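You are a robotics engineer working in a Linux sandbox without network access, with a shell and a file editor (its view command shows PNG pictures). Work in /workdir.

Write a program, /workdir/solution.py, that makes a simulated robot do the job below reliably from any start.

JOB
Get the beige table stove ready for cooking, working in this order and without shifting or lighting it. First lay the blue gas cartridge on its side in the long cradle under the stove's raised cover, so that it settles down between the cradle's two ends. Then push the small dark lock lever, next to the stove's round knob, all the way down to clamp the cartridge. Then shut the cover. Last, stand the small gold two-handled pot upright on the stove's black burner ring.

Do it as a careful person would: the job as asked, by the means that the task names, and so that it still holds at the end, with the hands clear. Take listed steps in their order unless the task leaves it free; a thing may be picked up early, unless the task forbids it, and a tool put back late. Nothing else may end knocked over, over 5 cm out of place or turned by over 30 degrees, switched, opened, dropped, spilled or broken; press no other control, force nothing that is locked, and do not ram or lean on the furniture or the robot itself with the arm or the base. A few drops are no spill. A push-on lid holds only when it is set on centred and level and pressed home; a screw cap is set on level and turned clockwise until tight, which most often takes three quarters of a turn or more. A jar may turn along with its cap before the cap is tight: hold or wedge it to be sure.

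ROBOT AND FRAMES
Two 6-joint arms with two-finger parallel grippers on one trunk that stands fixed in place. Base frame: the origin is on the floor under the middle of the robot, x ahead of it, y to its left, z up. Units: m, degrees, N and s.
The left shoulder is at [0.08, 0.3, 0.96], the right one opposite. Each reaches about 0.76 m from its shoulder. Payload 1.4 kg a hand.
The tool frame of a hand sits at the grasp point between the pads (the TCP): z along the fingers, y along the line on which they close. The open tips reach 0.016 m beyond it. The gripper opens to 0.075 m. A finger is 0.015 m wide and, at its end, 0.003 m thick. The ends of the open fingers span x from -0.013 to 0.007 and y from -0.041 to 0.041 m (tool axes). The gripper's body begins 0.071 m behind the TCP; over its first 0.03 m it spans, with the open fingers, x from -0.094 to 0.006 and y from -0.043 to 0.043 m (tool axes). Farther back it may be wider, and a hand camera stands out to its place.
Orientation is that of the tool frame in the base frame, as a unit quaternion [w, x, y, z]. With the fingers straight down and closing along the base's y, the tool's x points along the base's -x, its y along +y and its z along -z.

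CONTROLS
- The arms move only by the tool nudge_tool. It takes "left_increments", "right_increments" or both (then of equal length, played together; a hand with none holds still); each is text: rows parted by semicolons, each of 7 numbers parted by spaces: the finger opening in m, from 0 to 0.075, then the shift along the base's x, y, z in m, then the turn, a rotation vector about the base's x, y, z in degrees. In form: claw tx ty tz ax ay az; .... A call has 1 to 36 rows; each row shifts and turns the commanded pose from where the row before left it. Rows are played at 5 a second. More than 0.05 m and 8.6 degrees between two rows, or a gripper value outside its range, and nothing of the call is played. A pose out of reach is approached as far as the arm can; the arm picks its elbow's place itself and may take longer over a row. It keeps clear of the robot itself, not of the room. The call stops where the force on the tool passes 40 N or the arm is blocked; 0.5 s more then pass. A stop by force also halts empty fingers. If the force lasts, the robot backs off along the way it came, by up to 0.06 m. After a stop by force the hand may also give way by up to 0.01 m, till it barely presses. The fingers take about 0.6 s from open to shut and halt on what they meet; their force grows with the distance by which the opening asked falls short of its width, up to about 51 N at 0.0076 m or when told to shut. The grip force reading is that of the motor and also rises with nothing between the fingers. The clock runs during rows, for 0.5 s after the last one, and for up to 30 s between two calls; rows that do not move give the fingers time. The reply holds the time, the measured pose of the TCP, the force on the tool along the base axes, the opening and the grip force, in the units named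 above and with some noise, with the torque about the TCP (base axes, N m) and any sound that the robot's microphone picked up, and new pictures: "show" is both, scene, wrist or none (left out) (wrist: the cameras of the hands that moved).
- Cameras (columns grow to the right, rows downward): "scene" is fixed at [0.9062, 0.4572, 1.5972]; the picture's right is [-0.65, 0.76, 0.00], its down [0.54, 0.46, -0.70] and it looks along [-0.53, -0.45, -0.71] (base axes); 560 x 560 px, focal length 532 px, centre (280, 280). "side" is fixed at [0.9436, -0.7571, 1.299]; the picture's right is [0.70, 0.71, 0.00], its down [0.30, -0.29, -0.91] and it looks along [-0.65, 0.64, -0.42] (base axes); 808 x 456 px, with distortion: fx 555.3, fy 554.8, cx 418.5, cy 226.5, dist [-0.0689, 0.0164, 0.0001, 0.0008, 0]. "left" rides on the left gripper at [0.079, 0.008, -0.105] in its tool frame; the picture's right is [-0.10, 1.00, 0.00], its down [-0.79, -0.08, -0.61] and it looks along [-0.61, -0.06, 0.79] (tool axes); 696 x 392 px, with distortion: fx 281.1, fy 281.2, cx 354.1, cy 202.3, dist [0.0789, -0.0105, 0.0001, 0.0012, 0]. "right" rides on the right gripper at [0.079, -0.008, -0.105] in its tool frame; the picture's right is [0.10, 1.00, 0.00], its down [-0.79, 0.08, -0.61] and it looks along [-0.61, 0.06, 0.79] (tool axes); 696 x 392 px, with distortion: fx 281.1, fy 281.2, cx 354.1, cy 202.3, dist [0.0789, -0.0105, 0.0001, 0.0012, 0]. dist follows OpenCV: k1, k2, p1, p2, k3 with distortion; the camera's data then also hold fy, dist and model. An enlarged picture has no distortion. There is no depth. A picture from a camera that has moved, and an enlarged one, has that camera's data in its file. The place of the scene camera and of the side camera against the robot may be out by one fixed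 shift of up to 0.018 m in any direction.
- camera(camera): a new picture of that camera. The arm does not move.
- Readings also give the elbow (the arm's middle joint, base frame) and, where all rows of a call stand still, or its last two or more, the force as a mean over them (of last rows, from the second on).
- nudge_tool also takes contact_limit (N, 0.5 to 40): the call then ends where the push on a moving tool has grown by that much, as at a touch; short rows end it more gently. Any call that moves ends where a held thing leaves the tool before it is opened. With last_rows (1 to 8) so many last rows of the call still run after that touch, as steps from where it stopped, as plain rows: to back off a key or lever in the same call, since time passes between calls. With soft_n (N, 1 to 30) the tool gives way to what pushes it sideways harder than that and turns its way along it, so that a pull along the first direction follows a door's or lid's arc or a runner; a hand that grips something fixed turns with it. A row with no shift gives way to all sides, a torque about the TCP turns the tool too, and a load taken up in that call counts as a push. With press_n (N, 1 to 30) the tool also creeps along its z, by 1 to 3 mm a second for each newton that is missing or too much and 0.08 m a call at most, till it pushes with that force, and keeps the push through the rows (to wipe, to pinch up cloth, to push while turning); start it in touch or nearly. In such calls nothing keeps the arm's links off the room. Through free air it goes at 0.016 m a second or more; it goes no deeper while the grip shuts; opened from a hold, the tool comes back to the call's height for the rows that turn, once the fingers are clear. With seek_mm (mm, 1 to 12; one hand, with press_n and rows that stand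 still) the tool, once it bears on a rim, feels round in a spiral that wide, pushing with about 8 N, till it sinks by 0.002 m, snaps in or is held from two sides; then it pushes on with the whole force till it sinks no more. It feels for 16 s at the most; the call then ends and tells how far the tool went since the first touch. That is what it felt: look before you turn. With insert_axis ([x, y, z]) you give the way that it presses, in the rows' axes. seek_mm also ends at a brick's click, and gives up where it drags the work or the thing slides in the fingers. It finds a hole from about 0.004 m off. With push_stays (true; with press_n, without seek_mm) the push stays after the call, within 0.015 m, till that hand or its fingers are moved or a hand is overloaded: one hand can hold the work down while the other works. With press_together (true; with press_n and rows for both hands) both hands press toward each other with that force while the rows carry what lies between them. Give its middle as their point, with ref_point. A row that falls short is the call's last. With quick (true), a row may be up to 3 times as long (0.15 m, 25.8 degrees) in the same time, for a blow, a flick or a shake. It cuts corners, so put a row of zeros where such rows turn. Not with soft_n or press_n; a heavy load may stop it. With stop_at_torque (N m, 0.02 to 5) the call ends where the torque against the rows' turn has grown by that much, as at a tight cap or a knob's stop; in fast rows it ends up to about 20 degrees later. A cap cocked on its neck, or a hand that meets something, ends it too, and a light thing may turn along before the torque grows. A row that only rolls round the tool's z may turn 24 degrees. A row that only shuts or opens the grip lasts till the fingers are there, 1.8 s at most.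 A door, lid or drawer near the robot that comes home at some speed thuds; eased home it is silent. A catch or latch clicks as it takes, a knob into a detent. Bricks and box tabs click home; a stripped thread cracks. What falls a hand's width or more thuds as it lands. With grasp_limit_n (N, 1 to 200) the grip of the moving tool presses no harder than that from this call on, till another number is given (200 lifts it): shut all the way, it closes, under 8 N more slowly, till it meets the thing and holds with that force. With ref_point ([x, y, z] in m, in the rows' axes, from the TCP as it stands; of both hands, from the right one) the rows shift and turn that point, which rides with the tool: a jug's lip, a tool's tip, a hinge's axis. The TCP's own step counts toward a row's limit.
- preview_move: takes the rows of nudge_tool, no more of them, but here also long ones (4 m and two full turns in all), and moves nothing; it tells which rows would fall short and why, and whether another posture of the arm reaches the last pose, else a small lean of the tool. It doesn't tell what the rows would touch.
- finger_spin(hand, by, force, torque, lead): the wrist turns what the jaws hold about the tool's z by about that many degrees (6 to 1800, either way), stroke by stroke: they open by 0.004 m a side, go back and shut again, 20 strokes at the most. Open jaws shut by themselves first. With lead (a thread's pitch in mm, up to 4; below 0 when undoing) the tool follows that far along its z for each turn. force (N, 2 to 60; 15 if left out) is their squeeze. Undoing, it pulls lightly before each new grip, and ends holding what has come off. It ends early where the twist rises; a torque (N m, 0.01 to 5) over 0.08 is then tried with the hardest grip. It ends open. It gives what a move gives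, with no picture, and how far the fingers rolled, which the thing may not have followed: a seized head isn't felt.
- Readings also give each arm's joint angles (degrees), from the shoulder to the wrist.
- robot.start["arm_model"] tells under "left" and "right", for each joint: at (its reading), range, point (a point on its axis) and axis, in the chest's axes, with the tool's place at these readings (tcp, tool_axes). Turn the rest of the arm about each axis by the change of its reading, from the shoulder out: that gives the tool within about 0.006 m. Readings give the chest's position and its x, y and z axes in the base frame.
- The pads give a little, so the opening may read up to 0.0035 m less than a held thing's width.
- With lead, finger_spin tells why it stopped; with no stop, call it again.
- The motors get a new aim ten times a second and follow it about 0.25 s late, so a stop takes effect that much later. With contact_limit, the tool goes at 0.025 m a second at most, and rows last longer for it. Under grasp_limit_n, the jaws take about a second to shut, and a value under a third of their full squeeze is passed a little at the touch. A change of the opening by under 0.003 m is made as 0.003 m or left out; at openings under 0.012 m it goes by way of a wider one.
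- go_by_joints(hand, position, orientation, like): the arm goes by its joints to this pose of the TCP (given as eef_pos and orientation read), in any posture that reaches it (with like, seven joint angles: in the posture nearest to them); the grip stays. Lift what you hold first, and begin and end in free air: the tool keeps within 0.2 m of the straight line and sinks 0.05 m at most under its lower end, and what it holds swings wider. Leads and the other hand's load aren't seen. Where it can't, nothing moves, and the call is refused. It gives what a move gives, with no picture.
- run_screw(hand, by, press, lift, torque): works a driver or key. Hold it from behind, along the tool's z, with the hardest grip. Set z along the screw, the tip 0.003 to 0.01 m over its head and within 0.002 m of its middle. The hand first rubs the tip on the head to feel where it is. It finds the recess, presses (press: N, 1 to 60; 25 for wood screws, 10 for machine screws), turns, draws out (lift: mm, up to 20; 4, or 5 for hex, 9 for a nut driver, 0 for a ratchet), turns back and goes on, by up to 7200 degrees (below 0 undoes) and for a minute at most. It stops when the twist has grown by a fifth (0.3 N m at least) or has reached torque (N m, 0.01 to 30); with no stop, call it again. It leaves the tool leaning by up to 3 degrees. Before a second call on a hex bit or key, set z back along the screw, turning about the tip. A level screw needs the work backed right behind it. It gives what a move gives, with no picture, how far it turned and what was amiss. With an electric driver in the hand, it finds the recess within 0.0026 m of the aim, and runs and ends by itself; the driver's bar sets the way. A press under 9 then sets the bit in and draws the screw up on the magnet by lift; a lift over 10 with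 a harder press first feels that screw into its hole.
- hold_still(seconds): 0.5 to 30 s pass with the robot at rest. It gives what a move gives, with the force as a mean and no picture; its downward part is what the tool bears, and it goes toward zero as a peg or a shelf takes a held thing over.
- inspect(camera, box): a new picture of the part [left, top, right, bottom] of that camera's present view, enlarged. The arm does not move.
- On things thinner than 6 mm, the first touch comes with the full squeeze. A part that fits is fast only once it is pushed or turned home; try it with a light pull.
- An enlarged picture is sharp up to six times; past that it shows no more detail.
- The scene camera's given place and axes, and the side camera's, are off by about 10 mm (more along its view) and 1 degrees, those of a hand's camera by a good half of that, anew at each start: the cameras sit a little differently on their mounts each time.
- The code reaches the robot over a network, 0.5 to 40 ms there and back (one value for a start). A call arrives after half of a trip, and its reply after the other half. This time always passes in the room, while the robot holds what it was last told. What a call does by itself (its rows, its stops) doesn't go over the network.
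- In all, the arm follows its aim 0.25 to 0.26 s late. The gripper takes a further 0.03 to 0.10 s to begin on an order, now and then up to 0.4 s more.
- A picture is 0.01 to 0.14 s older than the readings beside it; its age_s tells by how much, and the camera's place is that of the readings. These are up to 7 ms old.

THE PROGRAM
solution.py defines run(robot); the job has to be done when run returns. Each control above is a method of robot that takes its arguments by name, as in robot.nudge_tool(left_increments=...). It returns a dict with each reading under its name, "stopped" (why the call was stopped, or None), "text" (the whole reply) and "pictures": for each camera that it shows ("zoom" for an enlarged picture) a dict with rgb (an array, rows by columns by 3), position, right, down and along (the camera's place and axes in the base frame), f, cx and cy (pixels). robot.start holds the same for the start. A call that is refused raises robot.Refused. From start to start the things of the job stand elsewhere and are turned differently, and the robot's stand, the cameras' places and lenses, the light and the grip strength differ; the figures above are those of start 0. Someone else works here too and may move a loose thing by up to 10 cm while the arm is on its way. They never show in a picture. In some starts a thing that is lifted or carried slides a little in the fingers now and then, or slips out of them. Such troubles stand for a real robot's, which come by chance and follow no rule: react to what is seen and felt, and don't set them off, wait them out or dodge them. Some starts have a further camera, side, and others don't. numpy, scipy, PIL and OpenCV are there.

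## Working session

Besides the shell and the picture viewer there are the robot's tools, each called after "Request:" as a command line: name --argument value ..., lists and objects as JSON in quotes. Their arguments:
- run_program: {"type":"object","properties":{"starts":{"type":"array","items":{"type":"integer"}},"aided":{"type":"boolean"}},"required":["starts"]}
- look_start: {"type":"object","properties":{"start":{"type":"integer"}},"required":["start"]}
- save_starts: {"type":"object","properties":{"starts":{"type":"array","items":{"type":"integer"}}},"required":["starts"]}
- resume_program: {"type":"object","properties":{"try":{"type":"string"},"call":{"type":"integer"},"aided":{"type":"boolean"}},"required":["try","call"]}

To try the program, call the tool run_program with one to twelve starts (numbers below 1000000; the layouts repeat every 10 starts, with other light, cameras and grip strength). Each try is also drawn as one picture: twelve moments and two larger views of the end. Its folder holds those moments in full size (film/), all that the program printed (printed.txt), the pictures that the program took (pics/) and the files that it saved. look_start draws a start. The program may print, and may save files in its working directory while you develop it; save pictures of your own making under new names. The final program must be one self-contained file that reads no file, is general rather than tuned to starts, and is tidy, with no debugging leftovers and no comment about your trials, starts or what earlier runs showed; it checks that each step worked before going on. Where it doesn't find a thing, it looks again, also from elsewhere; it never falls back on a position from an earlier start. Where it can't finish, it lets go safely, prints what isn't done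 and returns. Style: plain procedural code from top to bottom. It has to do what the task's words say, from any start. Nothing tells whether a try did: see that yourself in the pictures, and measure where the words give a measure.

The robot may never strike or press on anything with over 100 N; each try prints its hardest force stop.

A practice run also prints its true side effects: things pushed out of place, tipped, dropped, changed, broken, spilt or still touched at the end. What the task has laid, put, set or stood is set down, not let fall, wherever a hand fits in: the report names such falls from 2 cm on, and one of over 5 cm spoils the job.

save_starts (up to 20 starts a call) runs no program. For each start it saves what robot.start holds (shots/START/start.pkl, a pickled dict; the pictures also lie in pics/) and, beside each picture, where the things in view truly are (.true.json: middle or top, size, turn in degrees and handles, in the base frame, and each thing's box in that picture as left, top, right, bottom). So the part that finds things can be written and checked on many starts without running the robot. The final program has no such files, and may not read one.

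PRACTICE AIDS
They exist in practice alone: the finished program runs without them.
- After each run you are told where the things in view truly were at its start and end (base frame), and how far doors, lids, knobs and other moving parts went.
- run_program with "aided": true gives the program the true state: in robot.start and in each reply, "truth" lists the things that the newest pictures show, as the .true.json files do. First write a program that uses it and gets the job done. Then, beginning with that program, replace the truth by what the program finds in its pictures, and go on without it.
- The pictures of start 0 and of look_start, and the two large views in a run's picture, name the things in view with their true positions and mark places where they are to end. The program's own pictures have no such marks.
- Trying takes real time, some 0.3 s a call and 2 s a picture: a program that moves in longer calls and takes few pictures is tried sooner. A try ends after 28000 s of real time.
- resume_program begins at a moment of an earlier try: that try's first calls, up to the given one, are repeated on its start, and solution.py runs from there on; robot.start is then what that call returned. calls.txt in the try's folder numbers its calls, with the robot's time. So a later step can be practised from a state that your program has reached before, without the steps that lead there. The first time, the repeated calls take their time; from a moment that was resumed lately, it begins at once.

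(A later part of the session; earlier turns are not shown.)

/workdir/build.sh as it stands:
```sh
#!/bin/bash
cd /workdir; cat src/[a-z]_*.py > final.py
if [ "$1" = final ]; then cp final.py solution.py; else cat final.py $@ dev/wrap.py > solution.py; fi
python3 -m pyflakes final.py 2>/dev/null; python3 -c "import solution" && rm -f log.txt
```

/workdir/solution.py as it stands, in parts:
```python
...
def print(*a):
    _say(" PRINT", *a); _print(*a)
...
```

View /workdir/v.png

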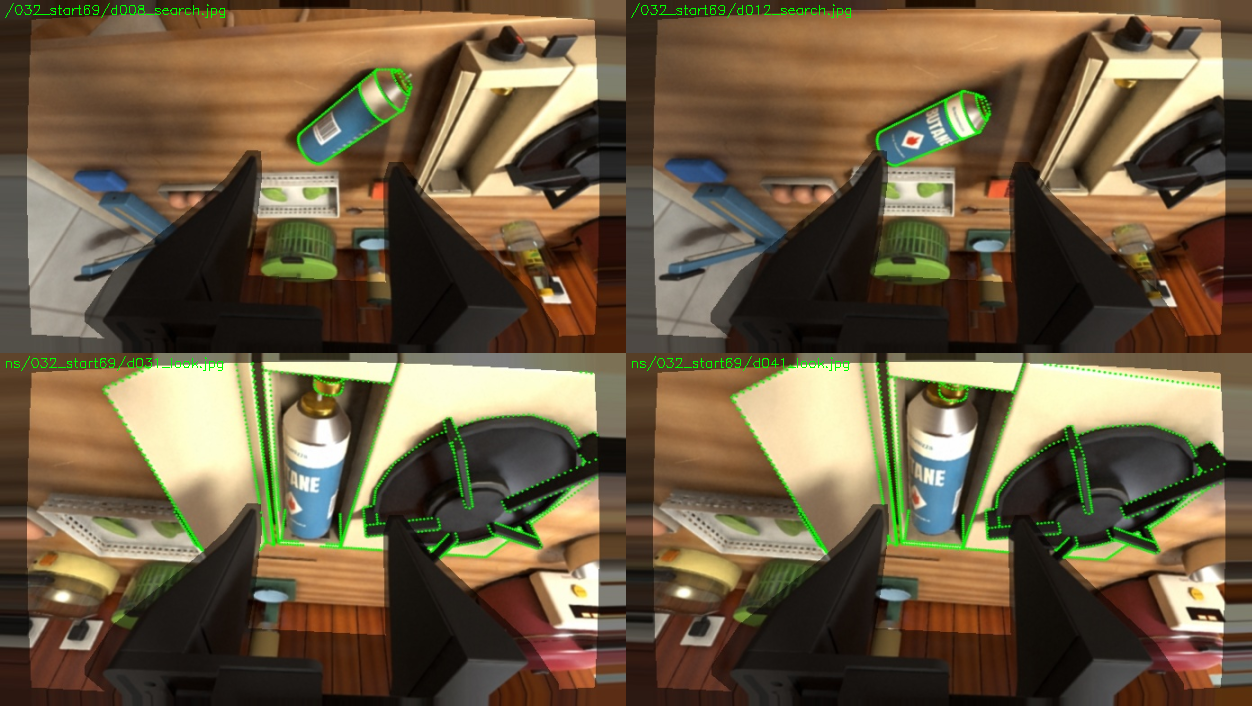

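```bash
cd /workdir && for s in 63 69 70 71 72 73 74 75; do echo == $s $(grep "press_down" runs/032_start$s/log.txt | sed -E 's/.*-> \[[^,]*, [^,]*, ([^]]*)\].*F\[[^,]*, [^,]*, ([^]]*)\].*/\1\/\2/') $(grep -c "lever_depth" runs/032_start$s/log.txt) $(grep -i -o "|.*" runs/032_start$s/log.txt | sort | uniq -c | cut -c1-120); done; grep -n -B6 -A14 "PRINT Trouble" runs/032_start72/log.txt | cut -c1-170
```

```text
== 63 62.4/2.9 51.9/5.5 47.8/6.3 47.5/8.0 43.4/7.0 43.1/10.0 42.9/11.4 73.6/-2.5 1
== 69 60.9/3.6 52.1/6.3 47.1/5.7 43.4/6.3 42.9/10.3 42.8/11.9 72.3/-1.8 1
== 70 61.9/4.2 51.9/5.7 47.9/7.5 47.5/7.8 43.5/7.8 43.1/10.0 42.8/12.4 72.7/-3.0 1
== 71 61.5/4.6 51.9/4.9 47.5/5.9 43.7/4.6 43.2/8.9 42.7/11.0 42.6/13.4 73.4/-3.9 1 1 | heard: thud
== 72 61.0/3.7 51.0/6.0 47.1/6.4 43.2/7.0 42.8/10.4 42.2/12.7 72.5/-1.1 1 1 | left hand out of reach, approached as far as the arm can: row 1 (row 1: the arm can't take that pose from this
== 73 61.6/3.5 52.5/6.8 47.6/6.5 47.2/7.3 43.2/7.8 42.7/9.7 42.6/14.2 74.3/-2.5 1
== 74 63.9/3.8 51.7/5.3 47.6/4.5 47.1/7.3 43.1/7.4 42.8/8.9 42.4/13.6 68.2/-2.0 1
== 75 62.4/4.7 52.2/4.8 49.4/7.6 45.3/8.0 45.0/9.2 44.5/13.4 71.6/-2.7 1 1 | right hand out of reach, approached as far as the arm can: row 1 (row 1: the arm can't take that pose from thi
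49-  t72.9 r take(set_grip) n3 d[0.0, 0.0, 0.0] -> [28.8, -331.9, 37.2] h-145.7 p-23.9 F[0.2, 0.2, 2.6] w0.0654 g56
50- = take True
51-  t74.4 r take_can(straight) n5 d[0.2, -5.0, 44.9] -> [17.0, -335.3, 58.8] h-146.7 p-21.2 F[1.2, 0.3, -5.4] w0.0654 g55
52-    #15 look score 0.68 seen 68 odd 0.6 twist [0.2, -0.4, 1.2] [0.1, -0.1, -0.1] -> 
53-    #16 check_grip score 0.67 seen 109 odd 0.2 twist [0.4, 0.2, -0.1] [0.1, -0.1, -0.1] -> [17.3, -334.6, 54.2] h34.6 p-2.8
54-  t82.1 r set_down(travel) n24 d[-26.8, -69.5, 8.5] -> [4.4, -346.4, 89.5] h-178.7 p-13.5 F[-0.3, -0.4, -0.2] w0.0000 g43 STOP stopped in row 5 (right hand): the held 
55: PRINT Trouble: the cartridge slipped out of the fingers.
56-  t83.0 l park(travel) n1 d[0.7, -2.4, -3.3] -> [-209.5, 330.7, 261.0] h-169.9 p-19.9 F[0.8, 1.8, 2.0] w0.0750 g0
57-  t84.5 r back_off(straight) n5 d[0.2, -2.0, 39.9] -> [2.6, -347.8, 122.3] h-178.9 p-12.4 F[0.3, 0.0, -3.8] w0.0000 g43
58-  t85.7 r back_off(straight) n3 d[2.1, -2.4, 42.3] -> [4.6, -350.8, 165.1] h-178.4 p-13.4 F[3.0, 0.1, -0.9] w0.0000 g43
59-  t88.0 r park(travel) n8 d[-211.9, 9.5, 95.4] -> [-201.7, -341.2, 267.7] h170.7 p-21.5 F[3.1, 0.7, 3.5] w0.0000 g43
60-  t89.5 r inspect_table(travel) n1 d[16.2, 11.1, 2.0] -> [-191.6, -329.8, 267.2] h173.4 p-21.0 F[-0.8, -0.7, -0.1] w0.0747 g0
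61-    #17 look score 0.64 seen 745 odd 0.7 twist [2.9, 3.1, -2.9] [-0.1, 0.1, -0.3] -> 
62-    #18 search score 0.69 merit 1.16 sure 1 seen 241 [-8.1, -328.6, 38.6] h24.5 p-0.2
63- = between_walls False
64- = plan_can_grasp None
65- = plan_can_grasp [-1  0 38  0]
66-  t101.1 r take(travel) n9 d[190.1, 3.5, -164.9] -> [1.2, -332.1, 110.9] h-155.3 p-38.3 F[0.7, -0.5, 3.1] w0.0747 g0
67-    #19 look score 0.67 seen 157 odd 0.6 twist [-1.6, -1.8, 2.8] [0.1, 0.0, 0.2] -> 
68-    #20 follow score 0.75 seen 111 odd 0.9 twist [-3.7, 1.2, 1.1] [0.1, -0.1, -0.4] -> [-6.5, -327.4, 34.1] h24.1 p0.1
69-      band 1
```

```bash
cd /workdir && grep -n -B8 -A3 "thud" runs/032_start71/log.txt | cut -c1-170; for r in runs/022_* runs/027_* runs/032_*; do grep -H "thud" $r/log.txt | cut -c1-140; done
```

```text
113-    #39 look score 0.67 seen 611 odd 1.1 twist [3.6, 0.4, -1.9] [0.0, 0.0, 0.4] -> 
114-  t176.9 r settle(straight) n2 d[5.3, 2.2, -14.5] -> [-61.9, -227.0, 193.4] h173.5 p-40.0 F[-0.7, 1.8, 1.9] w0.0346 g0
115-  t177.6 r settle(straight) n1 d[-0.3, 0.2, -4.5] -> [-62.0, -226.7, 188.6] h174.3 p-39.6 F[-0.1, 0.3, 2.5] w0.0346 g0
116-    #40 look score 0.67 seen 612 odd 0.7 twist [0.2, 0.7, -0.3] [0.0, 0.1, 0.2] -> 
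117-  t182.1 r settle(straight) n3 d[0.0, 5.7, -39.7] -> [-61.0, -221.7, 150.8] h174.3 p-39.9 F[-1.3, -0.4, 1.4] w0.0346 g0
118-  t184.7 r lead_cover(straight) n10 d[-5.1, 59.2, 13.9] -> [-66.6, -166.4, 159.8] h-168.0 p-38.1 F[-3.3, -6.0, -1.5] w0.0346 g0
119-  t187.5 r lead_cover(straight) n10 d[-4.9, 50.0, -10.3] -> [-71.6, -116.0, 152.5] h-156.3 p-32.9 F[-0.1, -1.3, 0.5] w0.0346 g0
120-  t190.2 r lead_cover(straight) n11 d[-4.1, 22.8, -31.8] -> [-78.2, -94.8, 119.7] h-156.2 p-32.7 F[-1.2, -4.7, 0.0] w0.0346 g0
121:  t200.3 r lead_cover(straight) n45 d[2.0, 7.1, -18.4] -> [-73.9, -84.8, 104.0] h-156.4 p-33.8 F[-2.2, -4.2, 1.2] w0.0346 g0 | heard: thud
122-  t203.3 r lead_cover(straight) n12 d[-2.2, 22.3, 3.3] -> [-78.0, -69.3, 106.2] h-155.4 p-31.7 F[-4.0, -10.1, -0.8] w0.0346 g0
123-  t204.7 r lead_cover(straight) n4 d[0.0, 0.0, 50.0] -> [-78.1, -65.2, 144.9] h-155.3 p-31.4 F[0.1, -1.4, -2.7] w0.0346 g0
124-  t206.8 r find_cover(travel) n6 d[-18.9, -53.0, 57.6] -> [-95.2, -114.0, 209.7] h179.2 p-20.4 F[4.3, 4.7, 3.0] w0.0745 g0
runs/032_start71/log.txt:  t200.3 r lead_cover(straight) n45 d[2.0, 7.1, -18.4] -> [-73.9, -84.8, 104.0] h-156.4 p-33.8 F[-2.2, -4.2, 1.2] w
```

```bash
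cd /workdir && for r in runs/027_* runs/032_*; do echo $(basename $r) $(grep "lead_cover(straight)" $r/log.txt | sed -n 3,5p | sed -E 's/.*-> \[[^,]*, ([^,]*), ([^]]*)\].*F\[[^,]*, ([^,]*), ([^]]*)\].*/(\1 \2 F \3 \4)/'); done
```

```text
027_start60 (-94.1 119.8 F -4.4 -0.1) (-84.7 105.8 F -0.7 1.9) (-69.7 104.5 F -5.7 0.2)
027_start61 (-94.2 120.7 F -3.4 -0.3) (-84.5 104.2 F -0.8 2.2) (-73.3 107.0 F -10.0 1.1)
027_start62 (-94.0 120.5 F -3.6 0.0) (-84.7 103.6 F 0.6 2.1) (-69.9 106.4 F -6.6 0.5)
027_start63 (-92.9 120.4 F -3.9 -0.7) (-85.6 105.3 F -0.2 2.4) (-69.1 104.5 F -4.6 -0.1)
027_start64 (-91.9 119.5 F -4.7 1.0) (-85.3 104.8 F -1.2 1.2) (-72.0 106.9 F -7.9 0.4)
027_start65 (-93.6 120.7 F -3.7 0.3) (-86.1 104.8 F -0.4 2.4) (-73.0 105.6 F -4.2 -0.5)
027_start66 (-92.8 119.7 F -3.9 0.5) (-84.9 105.7 F -0.6 2.0) (-70.0 105.9 F -9.4 0.7)
027_start67 (-93.8 120.8 F -3.8 0.5) (-84.4 104.4 F 0.2 2.3) (-69.3 104.4 F -5.2 0.0)
027_start68 (-94.3 119.8 F -4.2 -1.3) (-84.4 104.4 F 0.7 1.4) (-68.1 105.3 F -6.4 -0.5)
027_start69 (-94.1 119.6 F -3.7 -0.3) (-83.7 104.2 F -1.2 0.6) (-70.8 106.4 F -5.3 0.1)
032_start63 (-93.8 119.6 F -3.7 0.4) (-85.6 105.0 F -1.8 2.1) (-68.7 106.4 F -6.9 -0.1)
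032_start69 (-93.1 119.2 F -6.3 1.0) (-85.5 105.0 F -1.4 1.2) (-70.6 106.6 F -5.8 0.4)
032_start70 (-92.7 119.0 F -4.2 -0.4) (-85.4 104.9 F -1.4 1.1) (-68.0 105.7 F -7.1 0.1)
032_start71 (-94.8 119.7 F -4.7 0.0) (-84.8 104.0 F -4.2 1.2) (-69.3 106.2 F -10.1 -0.8)
032_start72 (-91.7 119.8 F -3.8 -0.8) (-84.9 103.8 F -0.4 2.2) (-67.5 105.7 F -7.4 -1.7)
032_start73 (-91.9 119.7 F -0.7 1.4) (-85.4 104.1 F 0.2 1.5) (-71.9 105.8 F -6.7 0.5)
032_start74 (-90.3 120.9 F -7.4 -1.4) (-85.6 103.2 F -0.3 0.1) (-73.4 107.2 F -8.2 0.6)
032_start75 (-93.3 120.1 F -1.4 -0.1) (-85.8 103.8 F -2.3 1.8) (-71.7 106.7 F -10.0 1.1)
```

```bash
cd /workdir && rm -rf src_bak5 && cp -r src src_bak5 && ./build.sh final && cmp solution.py final.py && wc -l solution.py && awk 'length>120' solution.py | wc -l && python3 -m pyflakes solution.py; grep -n "open(\|pickle\|imwrite\|truth\|import " solution.py; grep -n "#" solution.py | grep -v "# ----"; tail -c 300 solution.py; python3 - <<'EOF'
import ast,re
src=open('/workdir/solution.py').read()
t=ast.parse(src)
names=[n.name for n in t.body if isinstance(n,ast.FunctionDef)]+[x.id for n in t.body if isinstance(n,ast.Assign) for x in n.targets if isinstance(x,ast.Name)]
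print([n for n in names if len(re.findall(r'\b'+n+r'\b',src))<2])
EOF
```

```text
1554 solution.py
0
7:from itertools import product
8:from types import SimpleNamespace
10:import cv2
11:import numpy as np
12:from scipy.spatial.transform import Rotation
1493:def lower_and_open(w, hand):
1513:            lower_and_open(w, hand)
18:# The stove's frame: origin under its middle, x away from the knob's face, z up.
26:LOWEST_IN_CRADLE = 0.0625  # the tool's height under which the fingers have no room to open between the walls
27:OVER_CRADLE = (((-0.11, 0, 0.155), 0), ((-0.1, 0.04, 0.14), -20))  # places from the seat, and headings, to look from
29:# The cartridge's frame: origin in its middle, x toward its nozzle. The pot's: origin under it, x through a handle.
34:# For each thing: the opening with which the fingers come to it, and the range that they read when they hold it.
37:NARROW = 0.0685  # the opening that frees the cartridge between the cradle's walls
38:ASTRIDE = 0.034  # the opening with the cover's edge between the fingers
198:    # At each z: the x of the slanted and of the straight edge, the y of the inner face, and of the outer at each edge.
597:# Covariance of a hand's errors before it has seen the stove: six joint offsets and a free twist.
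ands.values() if w.stove is not None else ():
        try:
            withdraw(w, hand)
        except (Failed, robot.Refused) as trouble:
            print("Trouble: %s." % trouble)
    print("Not done: %s." % "; ".join(words for _, words in steps) if steps else "The stove is ready for cooking.")
['run']
python3.13: No module named pyflakes
```

Request:
run_program --starts '[80,81,82,83,84,85,86,87,88,89]'

```text
start 80: the program ran to its end; ended at 334 s after 169 calls; force stops 1, the hardest at 40 N; side effects: none; picture: runs/033_start80/film.png
truly, at the start (base frame, m): gas cartridge middle [0.541, -0.336, 0.813], turned 86.0 degrees; cartridge bay top [0.533, -0.115, 0.796], turned -90.0 degrees; cartridge lock lever middle [0.375, -0.084, 0.834], slid to 0.0 (shut 0.0, open 0.028); cartridge cover middle [0.522, -0.203, 0.891], turned to 115.0 degrees (shut 0.0, open 115.0); small pot middle [0.465, 0.363, 0.818], turned -13.0 degrees; table stove ring top [0.522, 0.05, 0.895], turned -90.0 degrees; floor fan vanes middle [0.112, -0.736, 0.99], turned to 0.0 degrees (shut 0.0, open 180.0); table stove middle [0.522, 0.002, 0.837], turned -90.0 degrees; steel rice bowl middle [0.695, 0.435, 0.808], turned -90.0 degrees; rice measure middle [0.69, 0.57, 0.815], turned -90.0 degrees; table stove gas inlet middle [0.426, -0.115, 0.829], slid to -0.0 (shut 0.0, open 0.009); table stove knob middle [0.378, -0.13, 0.822], turned to 0.0 degrees (shut 0.0, open 150.0)
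truly, at the end (base frame, m): gas cartridge middle [0.52, -0.116, 0.829], turned 90.0 degrees; cartridge lock lever middle [0.375, -0.084, 0.806], slid to 0.0277 (shut 0.0, open 0.028); cartridge cover middle [0.522, -0.122, 0.87], turned to -0.0 degrees (shut 0.0, open 115.0); small pot middle [0.516, 0.053, 0.933], turned 20.0 degrees; table stove ring top [0.522, 0.05, 0.895], turned -90.0 degrees; table stove knob middle [0.378, -0.13, 0.822], turned to 0.0 degrees (shut 0.0, open 150.0); table stove gas inlet middle [0.422, -0.115, 0.829], slid to 0.0037 (shut 0.0, open 0.009); floor fan vanes middle [0.112, -0.736, 0.99], turned to 0.0 degrees (shut 0.0, open 180.0)
truly, parts that move: cartridge lock lever slides from 0 (shut) to 28 (open) mm: 0 at the start, 0 to 27.9 on the way, 27.7 at the end; cartridge cover turns from 0 (shut) to 115 (open) degrees: 115 at the start, -0 to 115 on the way, -0 at the end; floor fan vanes turns from 0 (shut) to 180 (open) degrees: 0 at the start, 0 to 0 on the way, 0 at the end; table stove gas inlet slides from 0 (shut) to 9 (open) mm: -0 at the start, -0 to 3.8 on the way, 3.7 at the end; table stove knob turns from 0 (shut) to 150 (open) degrees: 0 at the start, 0 to 0 on the way, 0 at the end; cartridge clamp plate slides from 0 (shut) to 28 (open) mm: 0 at the start, 0 to 27.9 on the way, 27.7 at the end; rice cooker cook key slides from 0 (shut) to 2 (open) mm: -0 at the start, -0 to -0 on the way, -0 at the end
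Trouble: the cartridge has moved.
The stove is ready for cooking.

start 81: the program ran to its end; ended at 276 s after 136 calls; force stops 0; side effects: none; picture: runs/033_start81/film.png
truly, at the start (base frame, m): gas cartridge middle [0.452, -0.247, 0.813], turned -101.0 degrees; cartridge bay top [0.433, -0.065, 0.796], turned -90.0 degrees; cartridge lock lever middle [0.275, -0.034, 0.834], slid to 0.0 (shut 0.0, open 0.028); cartridge cover middle [0.422, -0.153, 0.891], turned to 115.0 degrees (shut 0.0, open 115.0); small pot middle [0.396, 0.389, 0.818], turned -15.0 degrees; table stove ring top [0.422, 0.1, 0.895], turned -90.0 degrees; table stove middle [0.422, 0.052, 0.837], turned -90.0 degrees; table stove gas inlet middle [0.326, -0.065, 0.829], slid to -0.0 (shut 0.0, open 0.009); lettuce leaf middle [0.64, -0.33, 0.79], turned -10.0 degrees; table stove knob middle [0.278, -0.08, 0.822], turned to 0.0 degrees (shut 0.0, open 150.0); basket middle [0.64, -0.385, 0.8], turned -90.0 degrees; cartridge clamp plate middle [0.544, -0.065, 0.825], slid to 0.0 (shut 0.0, open 0.028); steel rice bowl middle [0.595, 0.485, 0.808], turned -90.0 degrees; lettuce leaf middle [0.641, -0.435, 0.787], turned -10.0 degrees; chilli pouch middle [0.63, -0.14, 0.79], turned 0.0 degrees; kelp pouch middle [0.63, -0.14, 0.783], turned 0.0 degrees
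truly, at the end (base frame, m): gas cartridge middle [0.421, -0.066, 0.829], turned 90.0 degrees; cartridge bay top [0.433, -0.065, 0.796], turned -90.0 degrees; cartridge lock lever middle [0.275, -0.034, 0.806], slid to 0.0277 (shut 0.0, open 0.028); cartridge cover middle [0.422, -0.072, 0.87], turned to -0.0 degrees (shut 0.0, open 115.0); small pot middle [0.42, 0.1, 0.933], turned -12.0 degrees; table stove ring top [0.422, 0.1, 0.895], turned -90.0 degrees; table stove knob middle [0.279, -0.08, 0.822], turned to 0.0 degrees (shut 0.0, open 150.0); table stove gas inlet middle [0.322, -0.065, 0.829], slid to 0.0037 (shut 0.0, open 0.009); table stove middle [0.422, 0.053, 0.837], turned -90.0 degrees; cartridge clamp plate middle [0.516, -0.065, 0.825], slid to 0.0277 (shut 0.0, open 0.028); steel rice bowl middle [0.595, 0.485, 0.808], turned -90.0 degrees; floor fan vanes middle [0.012, -0.686, 0.99], turned to 0.0 degrees (shut 0.0, open 180.0)
truly, parts that move: cartridge lock lever slides from 0 (shut) to 28 (open) mm: 0 at the start, 0 to 28 on the way, 27.7 at the end; cartridge cover turns from 0 (shut) to 115 (open) degrees: 115 at the start, -0 to 115 on the way, -0 at the end; table stove gas inlet slides from 0 (shut) to 9 (open) mm: -0 at the start, -0 to 3.9 on the way, 3.7 at the end; table stove knob turns from 0 (shut) to 150 (open) degrees: 0 at the start, 0 to 0 on the way, 0 at the end; cartridge clamp plate slides from 0 (shut) to 28 (open) mm: 0 at the start, 0 to 28 on the way, 27.7 at the end; floor fan vanes turns from 0 (shut) to 180 (open) degrees: 0 at the start, 0 to 0 on the way, 0 at the end; rice cooker cook key slides from 0 (shut) to 2 (open) mm: -0 at the start, -0 to -0 on the way, -0 at the end; rice cooker lid turns from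 0 (shut) to 100 (open) degrees: -0 at the start, -0 to -0 on the way, -0 at the end
Trouble: the cartridge has moved.
The stove is ready for cooking.

start 82: the program ran to its end; ended at 302 s after 159 calls; force stops 0; side effects: none; picture: runs/033_start82/film.png
truly, at the start (base frame, m): gas cartridge middle [0.5, -0.33, 0.813], turned 125.0 degrees; cartridge bay top [0.483, -0.115, 0.796], turned -90.0 degrees; cartridge lock lever middle [0.325, -0.084, 0.834], slid to 0.0 (shut 0.0, open 0.028); cartridge cover middle [0.472, -0.203, 0.891], turned to 115.0 degrees (shut 0.0, open 115.0); small pot middle [0.449, 0.32, 0.818], turned -116.0 degrees; table stove ring top [0.472, 0.05, 0.895], turned -90.0 degrees; table stove middle [0.472, 0.002, 0.837], turned -90.0 degrees; steel rice bowl middle [0.645, 0.435, 0.808], turned -90.0 degrees; floor fan vanes middle [0.062, -0.736, 0.99], turned to 0.0 degrees (shut 0.0, open 180.0); rice measure middle [0.64, 0.57, 0.815], turned -90.0 degrees; lettuce leaf middle [0.691, -0.485, 0.787], turned -10.0 degrees; table stove gas inlet middle [0.376, -0.115, 0.829], slid to -0.0 (shut 0.0, open 0.009); basket middle [0.69, -0.435, 0.8], turned -90.0 degrees; table stove knob middle [0.328, -0.13, 0.822], turned to 0.0 degrees (shut 0.0, open 150.0); lettuce leaf middle [0.69, -0.38, 0.79], turned -10.0 degrees
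truly, at the end (base frame, m): gas cartridge middle [0.47, -0.117, 0.829], turned -90.0 degrees; cartridge lock lever middle [0.325, -0.084, 0.806], slid to 0.0277 (shut 0.0, open 0.028); cartridge cover middle [0.472, -0.122, 0.87], turned to -0.0 degrees (shut 0.0, open 115.0); small pot middle [0.468, 0.049, 0.933], turned -151.0 degrees; table stove ring top [0.472, 0.05, 0.895], turned -90.0 degrees; table stove knob middle [0.328, -0.13, 0.822], turned to 0.0 degrees (shut 0.0, open 150.0); table stove gas inlet middle [0.372, -0.115, 0.829], slid to 0.0037 (shut 0.0, open 0.009); table stove middle [0.472, 0.002, 0.837], turned -90.0 degrees; cartridge clamp plate middle [0.566, -0.115, 0.825], slid to 0.0277 (shut 0.0, open 0.028); steel rice bowl middle [0.645, 0.435, 0.808], turned -90.0 degrees
truly, parts that move: cartridge lock lever slides from 0 (shut) to 28 (open) mm: 0 at the start, 0 to 28 on the way, 27.7 at the end; cartridge cover turns from 0 (shut) to 115 (open) degrees: 115 at the start, -0 to 115 on the way, -0 at the end; floor fan vanes turns from 0 (shut) to 180 (open) degrees: 0 at the start, 0 to 0 on the way, 0 at the end; table stove gas inlet slides from 0 (shut) to 9 (open) mm: -0 at the start, -0 to 3.9 on the way, 3.7 at the end; table stove knob turns from 0 (shut) to 150 (open) degrees: 0 at the start, 0 to 0 on the way, 0 at the end; cartridge clamp plate slides from 0 (shut) to 28 (open) mm: 0 at the start, 0 to 28 on the way, 27.7 at the end; rice cooker cook key slides from 0 (shut) to 2 (open) mm: -0 at the start, -0 to -0 on the way, -0 at the end
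The stove is ready for cooking.

start 83: the program ran to its end; ended at 323 s after 168 calls; force stops 0; side effects: none; picture: runs/033_start83/film.png
truly, at the start (base frame, m): gas cartridge middle [0.525, -0.275, 0.813], turned -48.0 degrees; cartridge bay top [0.533, -0.115, 0.796], turned -90.0 degrees; cartridge lock lever middle [0.375, -0.084, 0.834], slid to 0.0 (shut 0.0, open 0.028); cartridge cover middle [0.522, -0.203, 0.891], turned to 115.0 degrees (shut 0.0, open 115.0); small pot middle [0.489, 0.442, 0.818], turned 159.0 degrees; table stove ring top [0.522, 0.05, 0.895], turned -90.0 degrees; floor fan vanes middle [0.112, -0.736, 0.99], turned to 0.0 degrees (shut 0.0, open 180.0); table stove middle [0.522, 0.002, 0.837], turned -90.0 degrees; steel rice bowl middle [0.695, 0.435, 0.808], turned -90.0 degrees; rice measure middle [0.69, 0.57, 0.815], turned -90.0 degrees; table stove gas inlet middle [0.426, -0.115, 0.829], slid to -0.0 (shut 0.0, open 0.009); table stove knob middle [0.378, -0.13, 0.822], turned to 0.0 degrees (shut 0.0, open 150.0); rice cooker cook key middle [0.797, 0.48, 0.842], slid to -0.0 (shut 0.0, open 0.002); lettuce leaf middle [0.741, -0.485, 0.787], turned -10.0 degrees
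truly, at the end (base frame, m): gas cartridge middle [0.52, -0.114, 0.829], turned -90.0 degrees; cartridge bay top [0.533, -0.115, 0.796], turned -90.0 degrees; cartridge lock lever middle [0.375, -0.084, 0.806], slid to 0.0277 (shut 0.0, open 0.028); cartridge cover middle [0.522, -0.122, 0.87], turned to -0.0 degrees (shut 0.0, open 115.0); small pot middle [0.52, 0.055, 0.933], turned 109.0 degrees; table stove ring top [0.522, 0.05, 0.895], turned -90.0 degrees; table stove knob middle [0.378, -0.13, 0.822], turned to 0.0 degrees (shut 0.0, open 150.0); table stove gas inlet middle [0.422, -0.115, 0.829], slid to 0.0037 (shut 0.0, open 0.009); floor fan vanes middle [0.112, -0.736, 0.99], turned to 0.0 degrees (shut 0.0, open 180.0)
truly, parts that move: cartridge lock lever slides from 0 (shut) to 28 (open) mm: 0 at the start, 0 to 28 on the way, 27.7 at the end; cartridge cover turns from 0 (shut) to 115 (open) degrees: 115 at the start, -0 to 115 on the way, -0 at the end; floor fan vanes turns from 0 (shut) to 180 (open) degrees: 0 at the start, 0 to 0 on the way, 0 at the end; table stove gas inlet slides from 0 (shut) to 9 (open) mm: -0 at the start, -0 to 3.9 on the way, 3.7 at the end; table stove knob turns from 0 (shut) to 150 (open) degrees: 0 at the start, 0 to 0 on the way, 0 at the end; rice cooker cook key slides from 0 (shut) to 2 (open) mm: -0 at the start, -0 to -0 on the way, -0 at the end; cartridge clamp plate slides from 0 (shut) to 28 (open) mm: 0 at the start, 0 to 28 on the way, 27.7 at the end
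The stove is ready for cooking.

start 84: the program ran to its end; ended at 438 s after 221 calls; force stops 0; side effects: none; picture: runs/033_start84/film.png
truly, at the start (base frame, m): gas cartridge middle [0.559, -0.223, 0.813], turned 49.0 degrees; cartridge bay top [0.533, -0.065, 0.796], turned -90.0 degrees; cartridge lock lever middle [0.375, -0.034, 0.834], slid to 0.0 (shut 0.0, open 0.028); cartridge cover middle [0.522, -0.153, 0.891], turned to 115.0 degrees (shut 0.0, open 115.0); small pot middle [0.516, 0.417, 0.818], turned -3.0 degrees; table stove ring top [0.522, 0.1, 0.895], turned -90.0 degrees; table stove knob middle [0.378, -0.08, 0.822], turned to 0.0 degrees (shut 0.0, open 150.0); table stove gas inlet middle [0.426, -0.065, 0.829], slid to -0.0 (shut 0.0, open 0.009); table stove middle [0.522, 0.052, 0.837], turned -90.0 degrees; cartridge clamp plate middle [0.644, -0.065, 0.825], slid to 0.0 (shut 0.0, open 0.028); lettuce leaf middle [0.74, -0.33, 0.79], turned -10.0 degrees; steel rice bowl middle [0.695, 0.485, 0.808], turned -90.0 degrees; basket middle [0.74, -0.385, 0.8], turned -90.0 degrees; lettuce leaf middle [0.741, -0.435, 0.787], turned -10.0 degrees; chilli pouch middle [0.73, -0.14, 0.79], turned 0.0 degrees; kelp pouch middle [0.73, -0.14, 0.783], turned 0.0 degrees
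truly, at the end (base frame, m): gas cartridge middle [0.52, -0.067, 0.829], turned 90.0 degrees; cartridge bay top [0.533, -0.065, 0.796], turned -90.0 degrees; cartridge lock lever middle [0.375, -0.034, 0.806], slid to 0.0277 (shut 0.0, open 0.028); cartridge cover middle [0.522, -0.072, 0.87], turned to -0.0 degrees (shut 0.0, open 115.0); small pot middle [0.517, 0.104, 0.933], turned 32.0 degrees; table stove ring top [0.522, 0.1, 0.895], turned -90.0 degrees; table stove knob middle [0.378, -0.08, 0.822], turned to 0.0 degrees (shut 0.0, open 150.0); floor fan vanes middle [0.112, -0.686, 0.99], turned to 0.0 degrees (shut 0.0, open 180.0); table stove gas inlet middle [0.422, -0.065, 0.829], slid to 0.0037 (shut 0.0, open 0.009); table stove middle [0.522, 0.053, 0.837], turned -90.0 degrees
truly, parts that move: cartridge lock lever slides from 0 (shut) to 28 (open) mm: 0 at the start, 0 to 28 on the way, 27.7 at the end; cartridge cover turns from 0 (shut) to 115 (open) degrees: 115 at the start, -0 to 115 on the way, -0 at the end; table stove knob turns from 0 (shut) to 150 (open) degrees: 0 at the start, 0 to 0 on the way, 0 at the end; table stove gas inlet slides from 0 (shut) to 9 (open) mm: -0 at the start, -0 to 3.9 on the way, 3.7 at the end; cartridge clamp plate slides from 0 (shut) to 28 (open) mm: 0 at the start, 0 to 28 on the way, 27.7 at the end; floor fan vanes turns from 0 (shut) to 180 (open) degrees: 0 at the start, 0 to 0 on the way, 0 at the end; rice cooker cook key slides from 0 (shut) to 2 (open) mm: -0 at the start, -0 to -0 on the way, -0 at the end; rice cooker lid turns from 0 (shut) to 100 (open) degrees: -0 at the start, -0 to -0 on the way, -0 at the end
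Trouble: the cartridge has moved.
Trouble: the pot slipped out of the fingers.
Trouble: the pot slipped out of the fingers.
The stove is ready for cooking.

start 85: the program ran to its end; ended at 285 s after 143 calls; force stops 0; side effects: none; picture: runs/033_start85/film.png
truly, at the start (base frame, m): gas cartridge middle [0.503, -0.29, 0.813], turned -130.0 degrees; cartridge bay top [0.533, -0.115, 0.796], turned -90.0 degrees; cartridge lock lever middle [0.375, -0.084, 0.834], slid to 0.0 (shut 0.0, open 0.028); cartridge cover middle [0.522, -0.203, 0.891], turned to 115.0 degrees (shut 0.0, open 115.0); small pot middle [0.459, 0.349, 0.818], turned 163.0 degrees; table stove ring top [0.522, 0.05, 0.895], turned -90.0 degrees; floor fan vanes middle [0.112, -0.736, 0.99], turned to 0.0 degrees (shut 0.0, open 180.0); table stove middle [0.522, 0.002, 0.837], turned -90.0 degrees; steel rice bowl middle [0.695, 0.435, 0.808], turned -90.0 degrees; rice measure middle [0.69, 0.57, 0.815], turned -90.0 degrees; table stove gas inlet middle [0.426, -0.115, 0.829], slid to -0.0 (shut 0.0, open 0.009)
truly, at the end (base frame, m): gas cartridge middle [0.52, -0.113, 0.829], turned -90.0 degrees; cartridge lock lever middle [0.375, -0.084, 0.806], slid to 0.0277 (shut 0.0, open 0.028); cartridge cover middle [0.522, -0.122, 0.87], turned to -0.0 degrees (shut 0.0, open 115.0); small pot middle [0.519, 0.051, 0.933], turned -159.0 degrees; table stove ring top [0.522, 0.05, 0.895], turned -90.0 degrees; table stove knob middle [0.379, -0.13, 0.822], turned to 0.0 degrees (shut 0.0, open 150.0); table stove gas inlet middle [0.422, -0.115, 0.829], slid to 0.0037 (shut 0.0, open 0.009); floor fan vanes middle [0.112, -0.736, 0.99], turned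 to 0.0 degrees (shut 0.0, open 180.0); table stove middle [0.522, 0.003, 0.837], turned -90.0 degrees
truly, parts that move: cartridge lock lever slides from 0 (shut) to 28 (open) mm: 0 at the start, 0 to 28 on the way, 27.7 at the end; cartridge cover turns from 0 (shut) to 115 (open) degrees: 115 at the start, -0 to 115 on the way, -0 at the end; floor fan vanes turns from 0 (shut) to 180 (open) degrees: 0 at the start, 0 to 0 on the way, 0 at the end; table stove gas inlet slides from 0 (shut) to 9 (open) mm: -0 at the start, -0 to 3.9 on the way, 3.7 at the end; table stove knob turns from 0 (shut) to 150 (open) degrees: 0 at the start, 0 to 0 on the way, 0 at the end; cartridge clamp plate slides from 0 (shut) to 28 (open) mm: 0 at the start, 0 to 28 on the way, 27.7 at the end; rice cooker cook key slides from 0 (shut) to 2 (open) mm: -0 at the start, -0 to -0 on the way, -0 at the end
Trouble: the cartridge has moved.
The stove is ready for cooking.

start 86: the program ran to its end; ended at 300 s after 154 calls; force stops 0; side effects: none; picture: runs/033_start86/film.png
truly, at the start (base frame, m): gas cartridge middle [0.492, -0.264, 0.813], turned -102.0 degrees; cartridge bay top [0.483, -0.115, 0.796], turned -90.0 degrees; cartridge lock lever middle [0.325, -0.084, 0.834], slid to 0.0 (shut 0.0, open 0.028); cartridge cover middle [0.472, -0.203, 0.891], turned to 115.0 degrees (shut 0.0, open 115.0); small pot middle [0.44, 0.447, 0.818], turned 81.0 degrees; table stove ring top [0.472, 0.05, 0.895], turned -90.0 degrees; table stove knob middle [0.328, -0.13, 0.822], turned to 0.0 degrees (shut 0.0, open 150.0); table stove gas inlet middle [0.376, -0.115, 0.829], slid to -0.0 (shut 0.0, open 0.009); cartridge clamp plate middle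 [0.594, -0.115, 0.825], slid to 0.0 (shut 0.0, open 0.028); table stove middle [0.472, 0.002, 0.837], turned -90.0 degrees; steel rice bowl middle [0.645, 0.435, 0.808], turned -90.0 degrees; lettuce leaf middle [0.69, -0.38, 0.79], turned -10.0 degrees; chilli pouch middle [0.68, -0.19, 0.79], turned 0.0 degrees; kelp pouch middle [0.68, -0.19, 0.783], turned 0.0 degrees; basket middle [0.69, -0.435, 0.8], turned -90.0 degrees; lettuce leaf middle [0.691, -0.485, 0.787], turned -10.0 degrees
truly, at the end (base frame, m): gas cartridge middle [0.47, -0.114, 0.829], turned -90.0 degrees; cartridge bay top [0.483, -0.115, 0.796], turned -90.0 degrees; cartridge lock lever middle [0.325, -0.084, 0.806], slid to 0.0277 (shut 0.0, open 0.028); cartridge cover middle [0.472, -0.122, 0.87], turned to -0.0 degrees (shut 0.0, open 115.0); small pot middle [0.466, 0.05, 0.933], turned 23.0 degrees; table stove ring top [0.472, 0.05, 0.895], turned -90.0 degrees; table stove knob middle [0.328, -0.13, 0.822], turned to 0.0 degrees (shut 0.0, open 150.0); table stove gas inlet middle [0.372, -0.115, 0.829], slid to 0.0037 (shut 0.0, open 0.009); cartridge clamp plate middle [0.566, -0.115, 0.825], slid to 0.0277 (shut 0.0, open 0.028); table stove middle [0.472, 0.002, 0.837], turned -90.0 degrees
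truly, parts that move: cartridge lock lever slides from 0 (shut) to 28 (open) mm: 0 at the start, 0 to 28 on the way, 27.7 at the end; cartridge cover turns from 0 (shut) to 115 (open) degrees: 115 at the start, -0 to 115 on the way, -0 at the end; table stove knob turns from 0 (shut) to 150 (open) degrees: 0 at the start, 0 to 0 on the way, 0 at the end; table stove gas inlet slides from 0 (shut) to 9 (open) mm: -0 at the start, -0 to 3.9 on the way, 3.7 at the end; cartridge clamp plate slides from 0 (shut) to 28 (open) mm: 0 at the start, 0 to 28 on the way, 27.7 at the end; floor fan vanes turns from 0 (shut) to 180 (open) degrees: 0 at the start, 0 to 0 on the way, 0 at the end; rice cooker cook key slides from 0 (shut) to 2 (open) mm: -0 at the start, -0 to -0 on the way, -0 at the end
The stove is ready for cooking.

start 87: the program ran to its end; ended at 352 s after 171 calls; force stops 0; side effects: none; picture: runs/033_start87/film.png
truly, at the start (base frame, m): gas cartridge middle [0.471, -0.29, 0.813], turned 125.0 degrees; cartridge bay top [0.483, -0.115, 0.796], turned -90.0 degrees; cartridge lock lever middle [0.325, -0.084, 0.834], slid to 0.0 (shut 0.0, open 0.028); cartridge cover middle [0.472, -0.203, 0.891], turned to 115.0 degrees (shut 0.0, open 115.0); small pot middle [0.384, 0.359, 0.818], turned 91.0 degrees; table stove ring top [0.472, 0.05, 0.895], turned -90.0 degrees; table stove knob middle [0.328, -0.13, 0.822], turned to 0.0 degrees (shut 0.0, open 150.0); table stove gas inlet middle [0.376, -0.115, 0.829], slid to -0.0 (shut 0.0, open 0.009); cartridge clamp plate middle [0.594, -0.115, 0.825], slid to 0.0 (shut 0.0, open 0.028); table stove middle [0.472, 0.002, 0.837], turned -90.0 degrees; steel rice bowl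 middle [0.645, 0.435, 0.808], turned -90.0 degrees; lettuce leaf middle [0.69, -0.38, 0.79], turned -10.0 degrees; chilli pouch middle [0.68, -0.19, 0.79], turned 0.0 degrees; kelp pouch middle [0.68, -0.19, 0.783], turned 0.0 degrees; basket middle [0.69, -0.435, 0.8], turned -90.0 degrees; lettuce leaf middle [0.691, -0.485, 0.787], turned -10.0 degrees
truly, at the end (base frame, m): gas cartridge middle [0.47, -0.115, 0.829], turned -90.0 degrees; cartridge bay top [0.483, -0.115, 0.796], turned -90.0 degrees; cartridge lock lever middle [0.325, -0.084, 0.806], slid to 0.0277 (shut 0.0, open 0.028); cartridge cover middle [0.472, -0.122, 0.87], turned to -0.0 degrees (shut 0.0, open 115.0); small pot middle [0.466, 0.054, 0.933], turned 86.0 degrees; table stove ring top [0.472, 0.05, 0.895], turned -90.0 degrees; table stove knob middle [0.328, -0.13, 0.822], turned to 0.0 degrees (shut 0.0, open 150.0); table stove gas inlet middle [0.372, -0.115, 0.829], slid to 0.0037 (shut 0.0, open 0.009); table stove middle [0.472, 0.002, 0.837], turned -90.0 degrees; floor fan vanes middle [0.062, -0.736, 0.99], turned to 0.0 degrees (shut 0.0, open 180.0); cartridge clamp plate middle [0.566, -0.115, 0.825], slid to 0.0277 (shut 0.0, open 0.028)
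truly, parts that move: cartridge lock lever slides from 0 (shut) to 28 (open) mm: 0 at the start, 0 to 28 on the way, 27.7 at the end; cartridge cover turns from 0 (shut) to 115 (open) degrees: 115 at the start, -0 to 115 on the way, -0 at the end; table stove knob turns from 0 (shut) to 150 (open) degrees: 0 at the start, 0 to 0 on the way, 0 at the end; table stove gas inlet slides from 0 (shut) to 9 (open) mm: -0 at the start, -0 to 3.9 on the way, 3.7 at the end; cartridge clamp plate slides from 0 (shut) to 28 (open) mm: 0 at the start, 0 to 28 on the way, 27.7 at the end; floor fan vanes turns from 0 (shut) to 180 (open) degrees: 0 at the start, 0 to 0 on the way, 0 at the end; rice cooker cook key slides from 0 (shut) to 2 (open) mm: -0 at the start, -0 to -0 on the way, -0 at the end
Trouble: the pot has moved.
The stove is ready for cooking.

start 88: the program ran to its end; ended at 294 s after 158 calls; force stops 0; side effects: none; picture: runs/033_start88/film.png
truly, at the start (base frame, m): gas cartridge middle [0.485, -0.345, 0.813], turned -174.0 degrees; cartridge bay top [0.483, -0.115, 0.796], turned -90.0 degrees; cartridge lock lever middle [0.325, -0.084, 0.834], slid to 0.0 (shut 0.0, open 0.028); cartridge cover middle [0.472, -0.203, 0.891], turned to 115.0 degrees (shut 0.0, open 115.0); small pot middle [0.394, 0.486, 0.818], turned -81.0 degrees; table stove ring top [0.472, 0.05, 0.895], turned -90.0 degrees; table stove middle [0.472, 0.002, 0.837], turned -90.0 degrees; steel rice bowl middle [0.645, 0.435, 0.808], turned -90.0 degrees; floor fan vanes middle [0.062, -0.736, 0.99], turned to 0.0 degrees (shut 0.0, open 180.0); rice measure middle [0.64, 0.57, 0.815], turned -90.0 degrees; rice cooker cook key middle [0.747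, 0.48, 0.842], slid to -0.0 (shut 0.0, open 0.002); egg middle [0.696, -0.634, 0.803], turned -4.0 degrees; lettuce leaf middle [0.691, -0.485, 0.787], turned -10.0 degrees; table stove gas inlet middle [0.376, -0.115, 0.829], slid to -0.0 (shut 0.0, open 0.009); egg middle [0.696, -0.684, 0.803], turned -4.0 degrees; egg tray middle [0.69, -0.69, 0.791], turned -90.0 degrees
truly, at the end (base frame, m): gas cartridge middle [0.471, -0.117, 0.829], turned -90.0 degrees; cartridge bay top [0.483, -0.115, 0.796], turned -90.0 degrees; cartridge lock lever middle [0.325, -0.084, 0.806], slid to 0.0277 (shut 0.0, open 0.028); cartridge cover middle [0.472, -0.122, 0.87], turned to -0.0 degrees (shut 0.0, open 115.0); small pot middle [0.469, 0.051, 0.933], turned -148.0 degrees; table stove ring top [0.472, 0.05, 0.895], turned -90.0 degrees; table stove knob middle [0.329, -0.13, 0.822], turned to 0.0 degrees (shut 0.0, open 150.0); table stove gas inlet middle [0.372, -0.115, 0.829], slid to 0.0037 (shut 0.0, open 0.009); cartridge clamp plate middle [0.566, -0.115, 0.825], slid to 0.0277 (shut 0.0, open 0.028); table stove middle [0.472, 0.002, 0.837], turned -90.0 degrees
truly, parts that move: cartridge lock lever slides from 0 (shut) to 28 (open) mm: 0 at the start, 0 to 28 on the way, 27.7 at the end; cartridge cover turns from 0 (shut) to 115 (open) degrees: 115 at the start, -0 to 115 on the way, -0 at the end; floor fan vanes turns from 0 (shut) to 180 (open) degrees: 0 at the start, 0 to 0 on the way, 0 at the end; rice cooker cook key slides from 0 (shut) to 2 (open) mm: -0 at the start, -0 to -0 on the way, -0 at the end; table stove gas inlet slides from 0 (shut) to 9 (open) mm: -0 at the start, -0 to 3.9 on the way, 3.7 at the end; table stove knob turns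 from 0 (shut) to 150 (open) degrees: 0 at the start, 0 to 0 on the way, 0 at the end; cartridge clamp plate slides from 0 (shut) to 28 (open) mm: 0 at the start, 0 to 28 on the way, 27.7 at the end
The stove is ready for cooking.

start 89: the program ran to its end; ended at 271 s after 140 calls; force stops 0; side effects: none; picture: runs/033_start89/film.png
truly, at the start (base frame, m): gas cartridge middle [0.434, -0.301, 0.813], turned -136.0 degrees; cartridge bay top [0.483, -0.115, 0.796], turned -90.0 degrees; cartridge lock lever middle [0.325, -0.084, 0.834], slid to 0.0 (shut 0.0, open 0.028); cartridge cover middle [0.472, -0.203, 0.891], turned to 115.0 degrees (shut 0.0, open 115.0); small pot middle [0.415, 0.331, 0.818], turned -147.0 degrees; table stove ring top [0.472, 0.05, 0.895], turned -90.0 degrees; table stove knob middle [0.328, -0.13, 0.822], turned to 0.0 degrees (shut 0.0, open 150.0); table stove gas inlet middle [0.376, -0.115, 0.829], slid to -0.0 (shut 0.0, open 0.009); cartridge clamp plate middle [0.594, -0.115, 0.825], slid to 0.0 (shut 0.0, open 0.028); table stove middle [0.472, 0.002, 0.837], turned -90.0 degrees; steel rice bowl middle [0.645, 0.435, 0.808], turned -90.0 degrees; lettuce leaf middle [0.69, -0.38, 0.79], turned -10.0 degrees; chilli pouch middle [0.68, -0.19, 0.79], turned 0.0 degrees; kelp pouch middle [0.68, -0.19, 0.783], turned 0.0 degrees; basket middle [0.69, -0.435, 0.8], turned -90.0 degrees; lettuce leaf middle [0.691, -0.485, 0.787], turned -10.0 degrees
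truly, at the end (base frame, m): gas cartridge middle [0.47, -0.112, 0.829], turned 90.0 degrees; cartridge bay top [0.483, -0.115, 0.796], turned -90.0 degrees; cartridge lock lever middle [0.325, -0.084, 0.806], slid to 0.0277 (shut 0.0, open 0.028); cartridge cover middle [0.472, -0.122, 0.87], turned to -0.0 degrees (shut 0.0, open 115.0); small pot middle [0.465, 0.051, 0.933], turned -158.0 degrees; table stove ring top [0.472, 0.05, 0.895], turned -90.0 degrees; table stove knob middle [0.329, -0.13, 0.822], turned to 0.0 degrees (shut 0.0, open 150.0); table stove gas inlet middle [0.372, -0.115, 0.829], slid to 0.0037 (shut 0.0, open 0.009); table stove middle [0.472, 0.003, 0.837], turned -90.0 degrees; floor fan vanes middle [0.062, -0.736, 0.99], turned to 0.0 degrees (shut 0.0, open 180.0); cartridge clamp plate middle [0.566, -0.115, 0.825], slid to 0.0277 (shut 0.0, open 0.028)
truly, parts that move: cartridge lock lever slides from 0 (shut) to 28 (open) mm: 0 at the start, 0 to 28 on the way, 27.7 at the end; cartridge cover turns from 0 (shut) to 115 (open) degrees: 115 at the start, -0 to 115 on the way, -0 at the end; table stove knob turns from 0 (shut) to 150 (open) degrees: 0 at the start, 0 to 0 on the way, 0 at the end; table stove gas inlet slides from 0 (shut) to 9 (open) mm: -0 at the start, -0 to 3.9 on the way, 3.7 at the end; cartridge clamp plate slides from 0 (shut) to 28 (open) mm: 0 at the start, 0 to 28 on the way, 27.7 at the end; floor fan vanes turns from 0 (shut) to 180 (open) degrees: 0 at the start, 0 to 0 on the way, 0 at the end; rice cooker cook key slides from 0 (shut) to 2 (open) mm: -0 at the start, -0 to -0 on the way, -0 at the end
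Trouble: the cartridge has moved.
The stove is ready for cooking.
```

```bash
cd /workdir && python3 - <<'EOF'
import symtable, builtins, ast
src=open('solution.py').read()
top=symtable.symtable(src,'s','exec')
G={s.get_name() for s in top.get_symbols() if s.is_assigned() or s.is_imported() or s.is_namespace()}
def walk(t):
    for s in t.get_symbols():
        if s.is_global() and s.get_name() not in G and not hasattr(builtins,s.get_name()): print("undefined",t.get_name(),s.get_name())
    for c in t.get_children(): walk(c)
walk(top)
for f in ast.parse(src).body:
    if isinstance(f,ast.FunctionDef):
        loads={n.id for n in ast.walk(f) if isinstance(n,ast.Name) and isinstance(n.ctx,ast.Load)}
        stores={n.id for n in ast.walk(f) if isinstance(n,ast.Name) and isinstance(n.ctx,ast.Store)}|{a.arg for a in f.args.args}
        u=stores-loads-{'_'}
        if u: print("unused",f.name,u)
EOF
ls runs/033_start80 runs/033_start80/film; ls runs/033_start80/pics | head -100 | tr '\n' ' '; grep -v "nudge_tool$" runs/033_start80/calls.txt | head
```

```text
runs/033_start80:
calls.txt
film
film.png
pics
printed.txt
solution.py

runs/033_start80/film:
00_0s.png
01_17s.png
02_42s.png
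03_63s.png
04_88s.png
05_107s.png
06_144s.png
07_175s.png
08_209s.png
09_248s.png
10_299s.png
11_334s.png
000_left.json 000_left.png 000_right.json 000_right.png 000_scene.json 000_scene.png 000_side.json 000_side.png 006_scene.json 006_scene.png 010_left.json 010_left.png 012_left.json 012_left.png 017_right.json 017_right.png 020_right.json 020_right.png 023_scene.json 023_scene.png 024_side.json 024_side.png 027_right.json 027_right.png 030_right.json 030_right.png 037_right.json 037_right.png 041_right.json 041_right.png 047_right.json 047_right.png 052_right.json 052_right.png 058_right.json 058_right.png 061_right.json 061_right.png 064_right.json 064_right.png 074_right.json 074_right.png 081_right.json 081_right.png 087_right.json 087_right.png 092_right.json 092_right.png 095_right.json 095_right.png 098_right.json 098_right.png 102_right.json 102_right.png 108_right.json 108_right.png 111_right.json 111_right.png 117_right.json 117_right.png 121_right.json 121_right.png 124_right.json 124_right.png 135_right.json 135_right.png 137_right.json 137_right.png 141_right.json 141_right.png 144_right.json 144_right.png 157_right.json 157_right.png 161_scene.json 161_scene.png 163_left.json 163_left.png 166_left.json 166_left.png 171_left.json 171_left.png 178_left.json 178_left.png 184_left.json 184_left.png 186_left.json 186_left.png 188_left.json 188_left.png 192_left.json 192_left.png 198_left.json 198_left.png 5 5.5 s camera
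19 33.0 s camera
20 36.2 s camera
133 263.2 s camera
```

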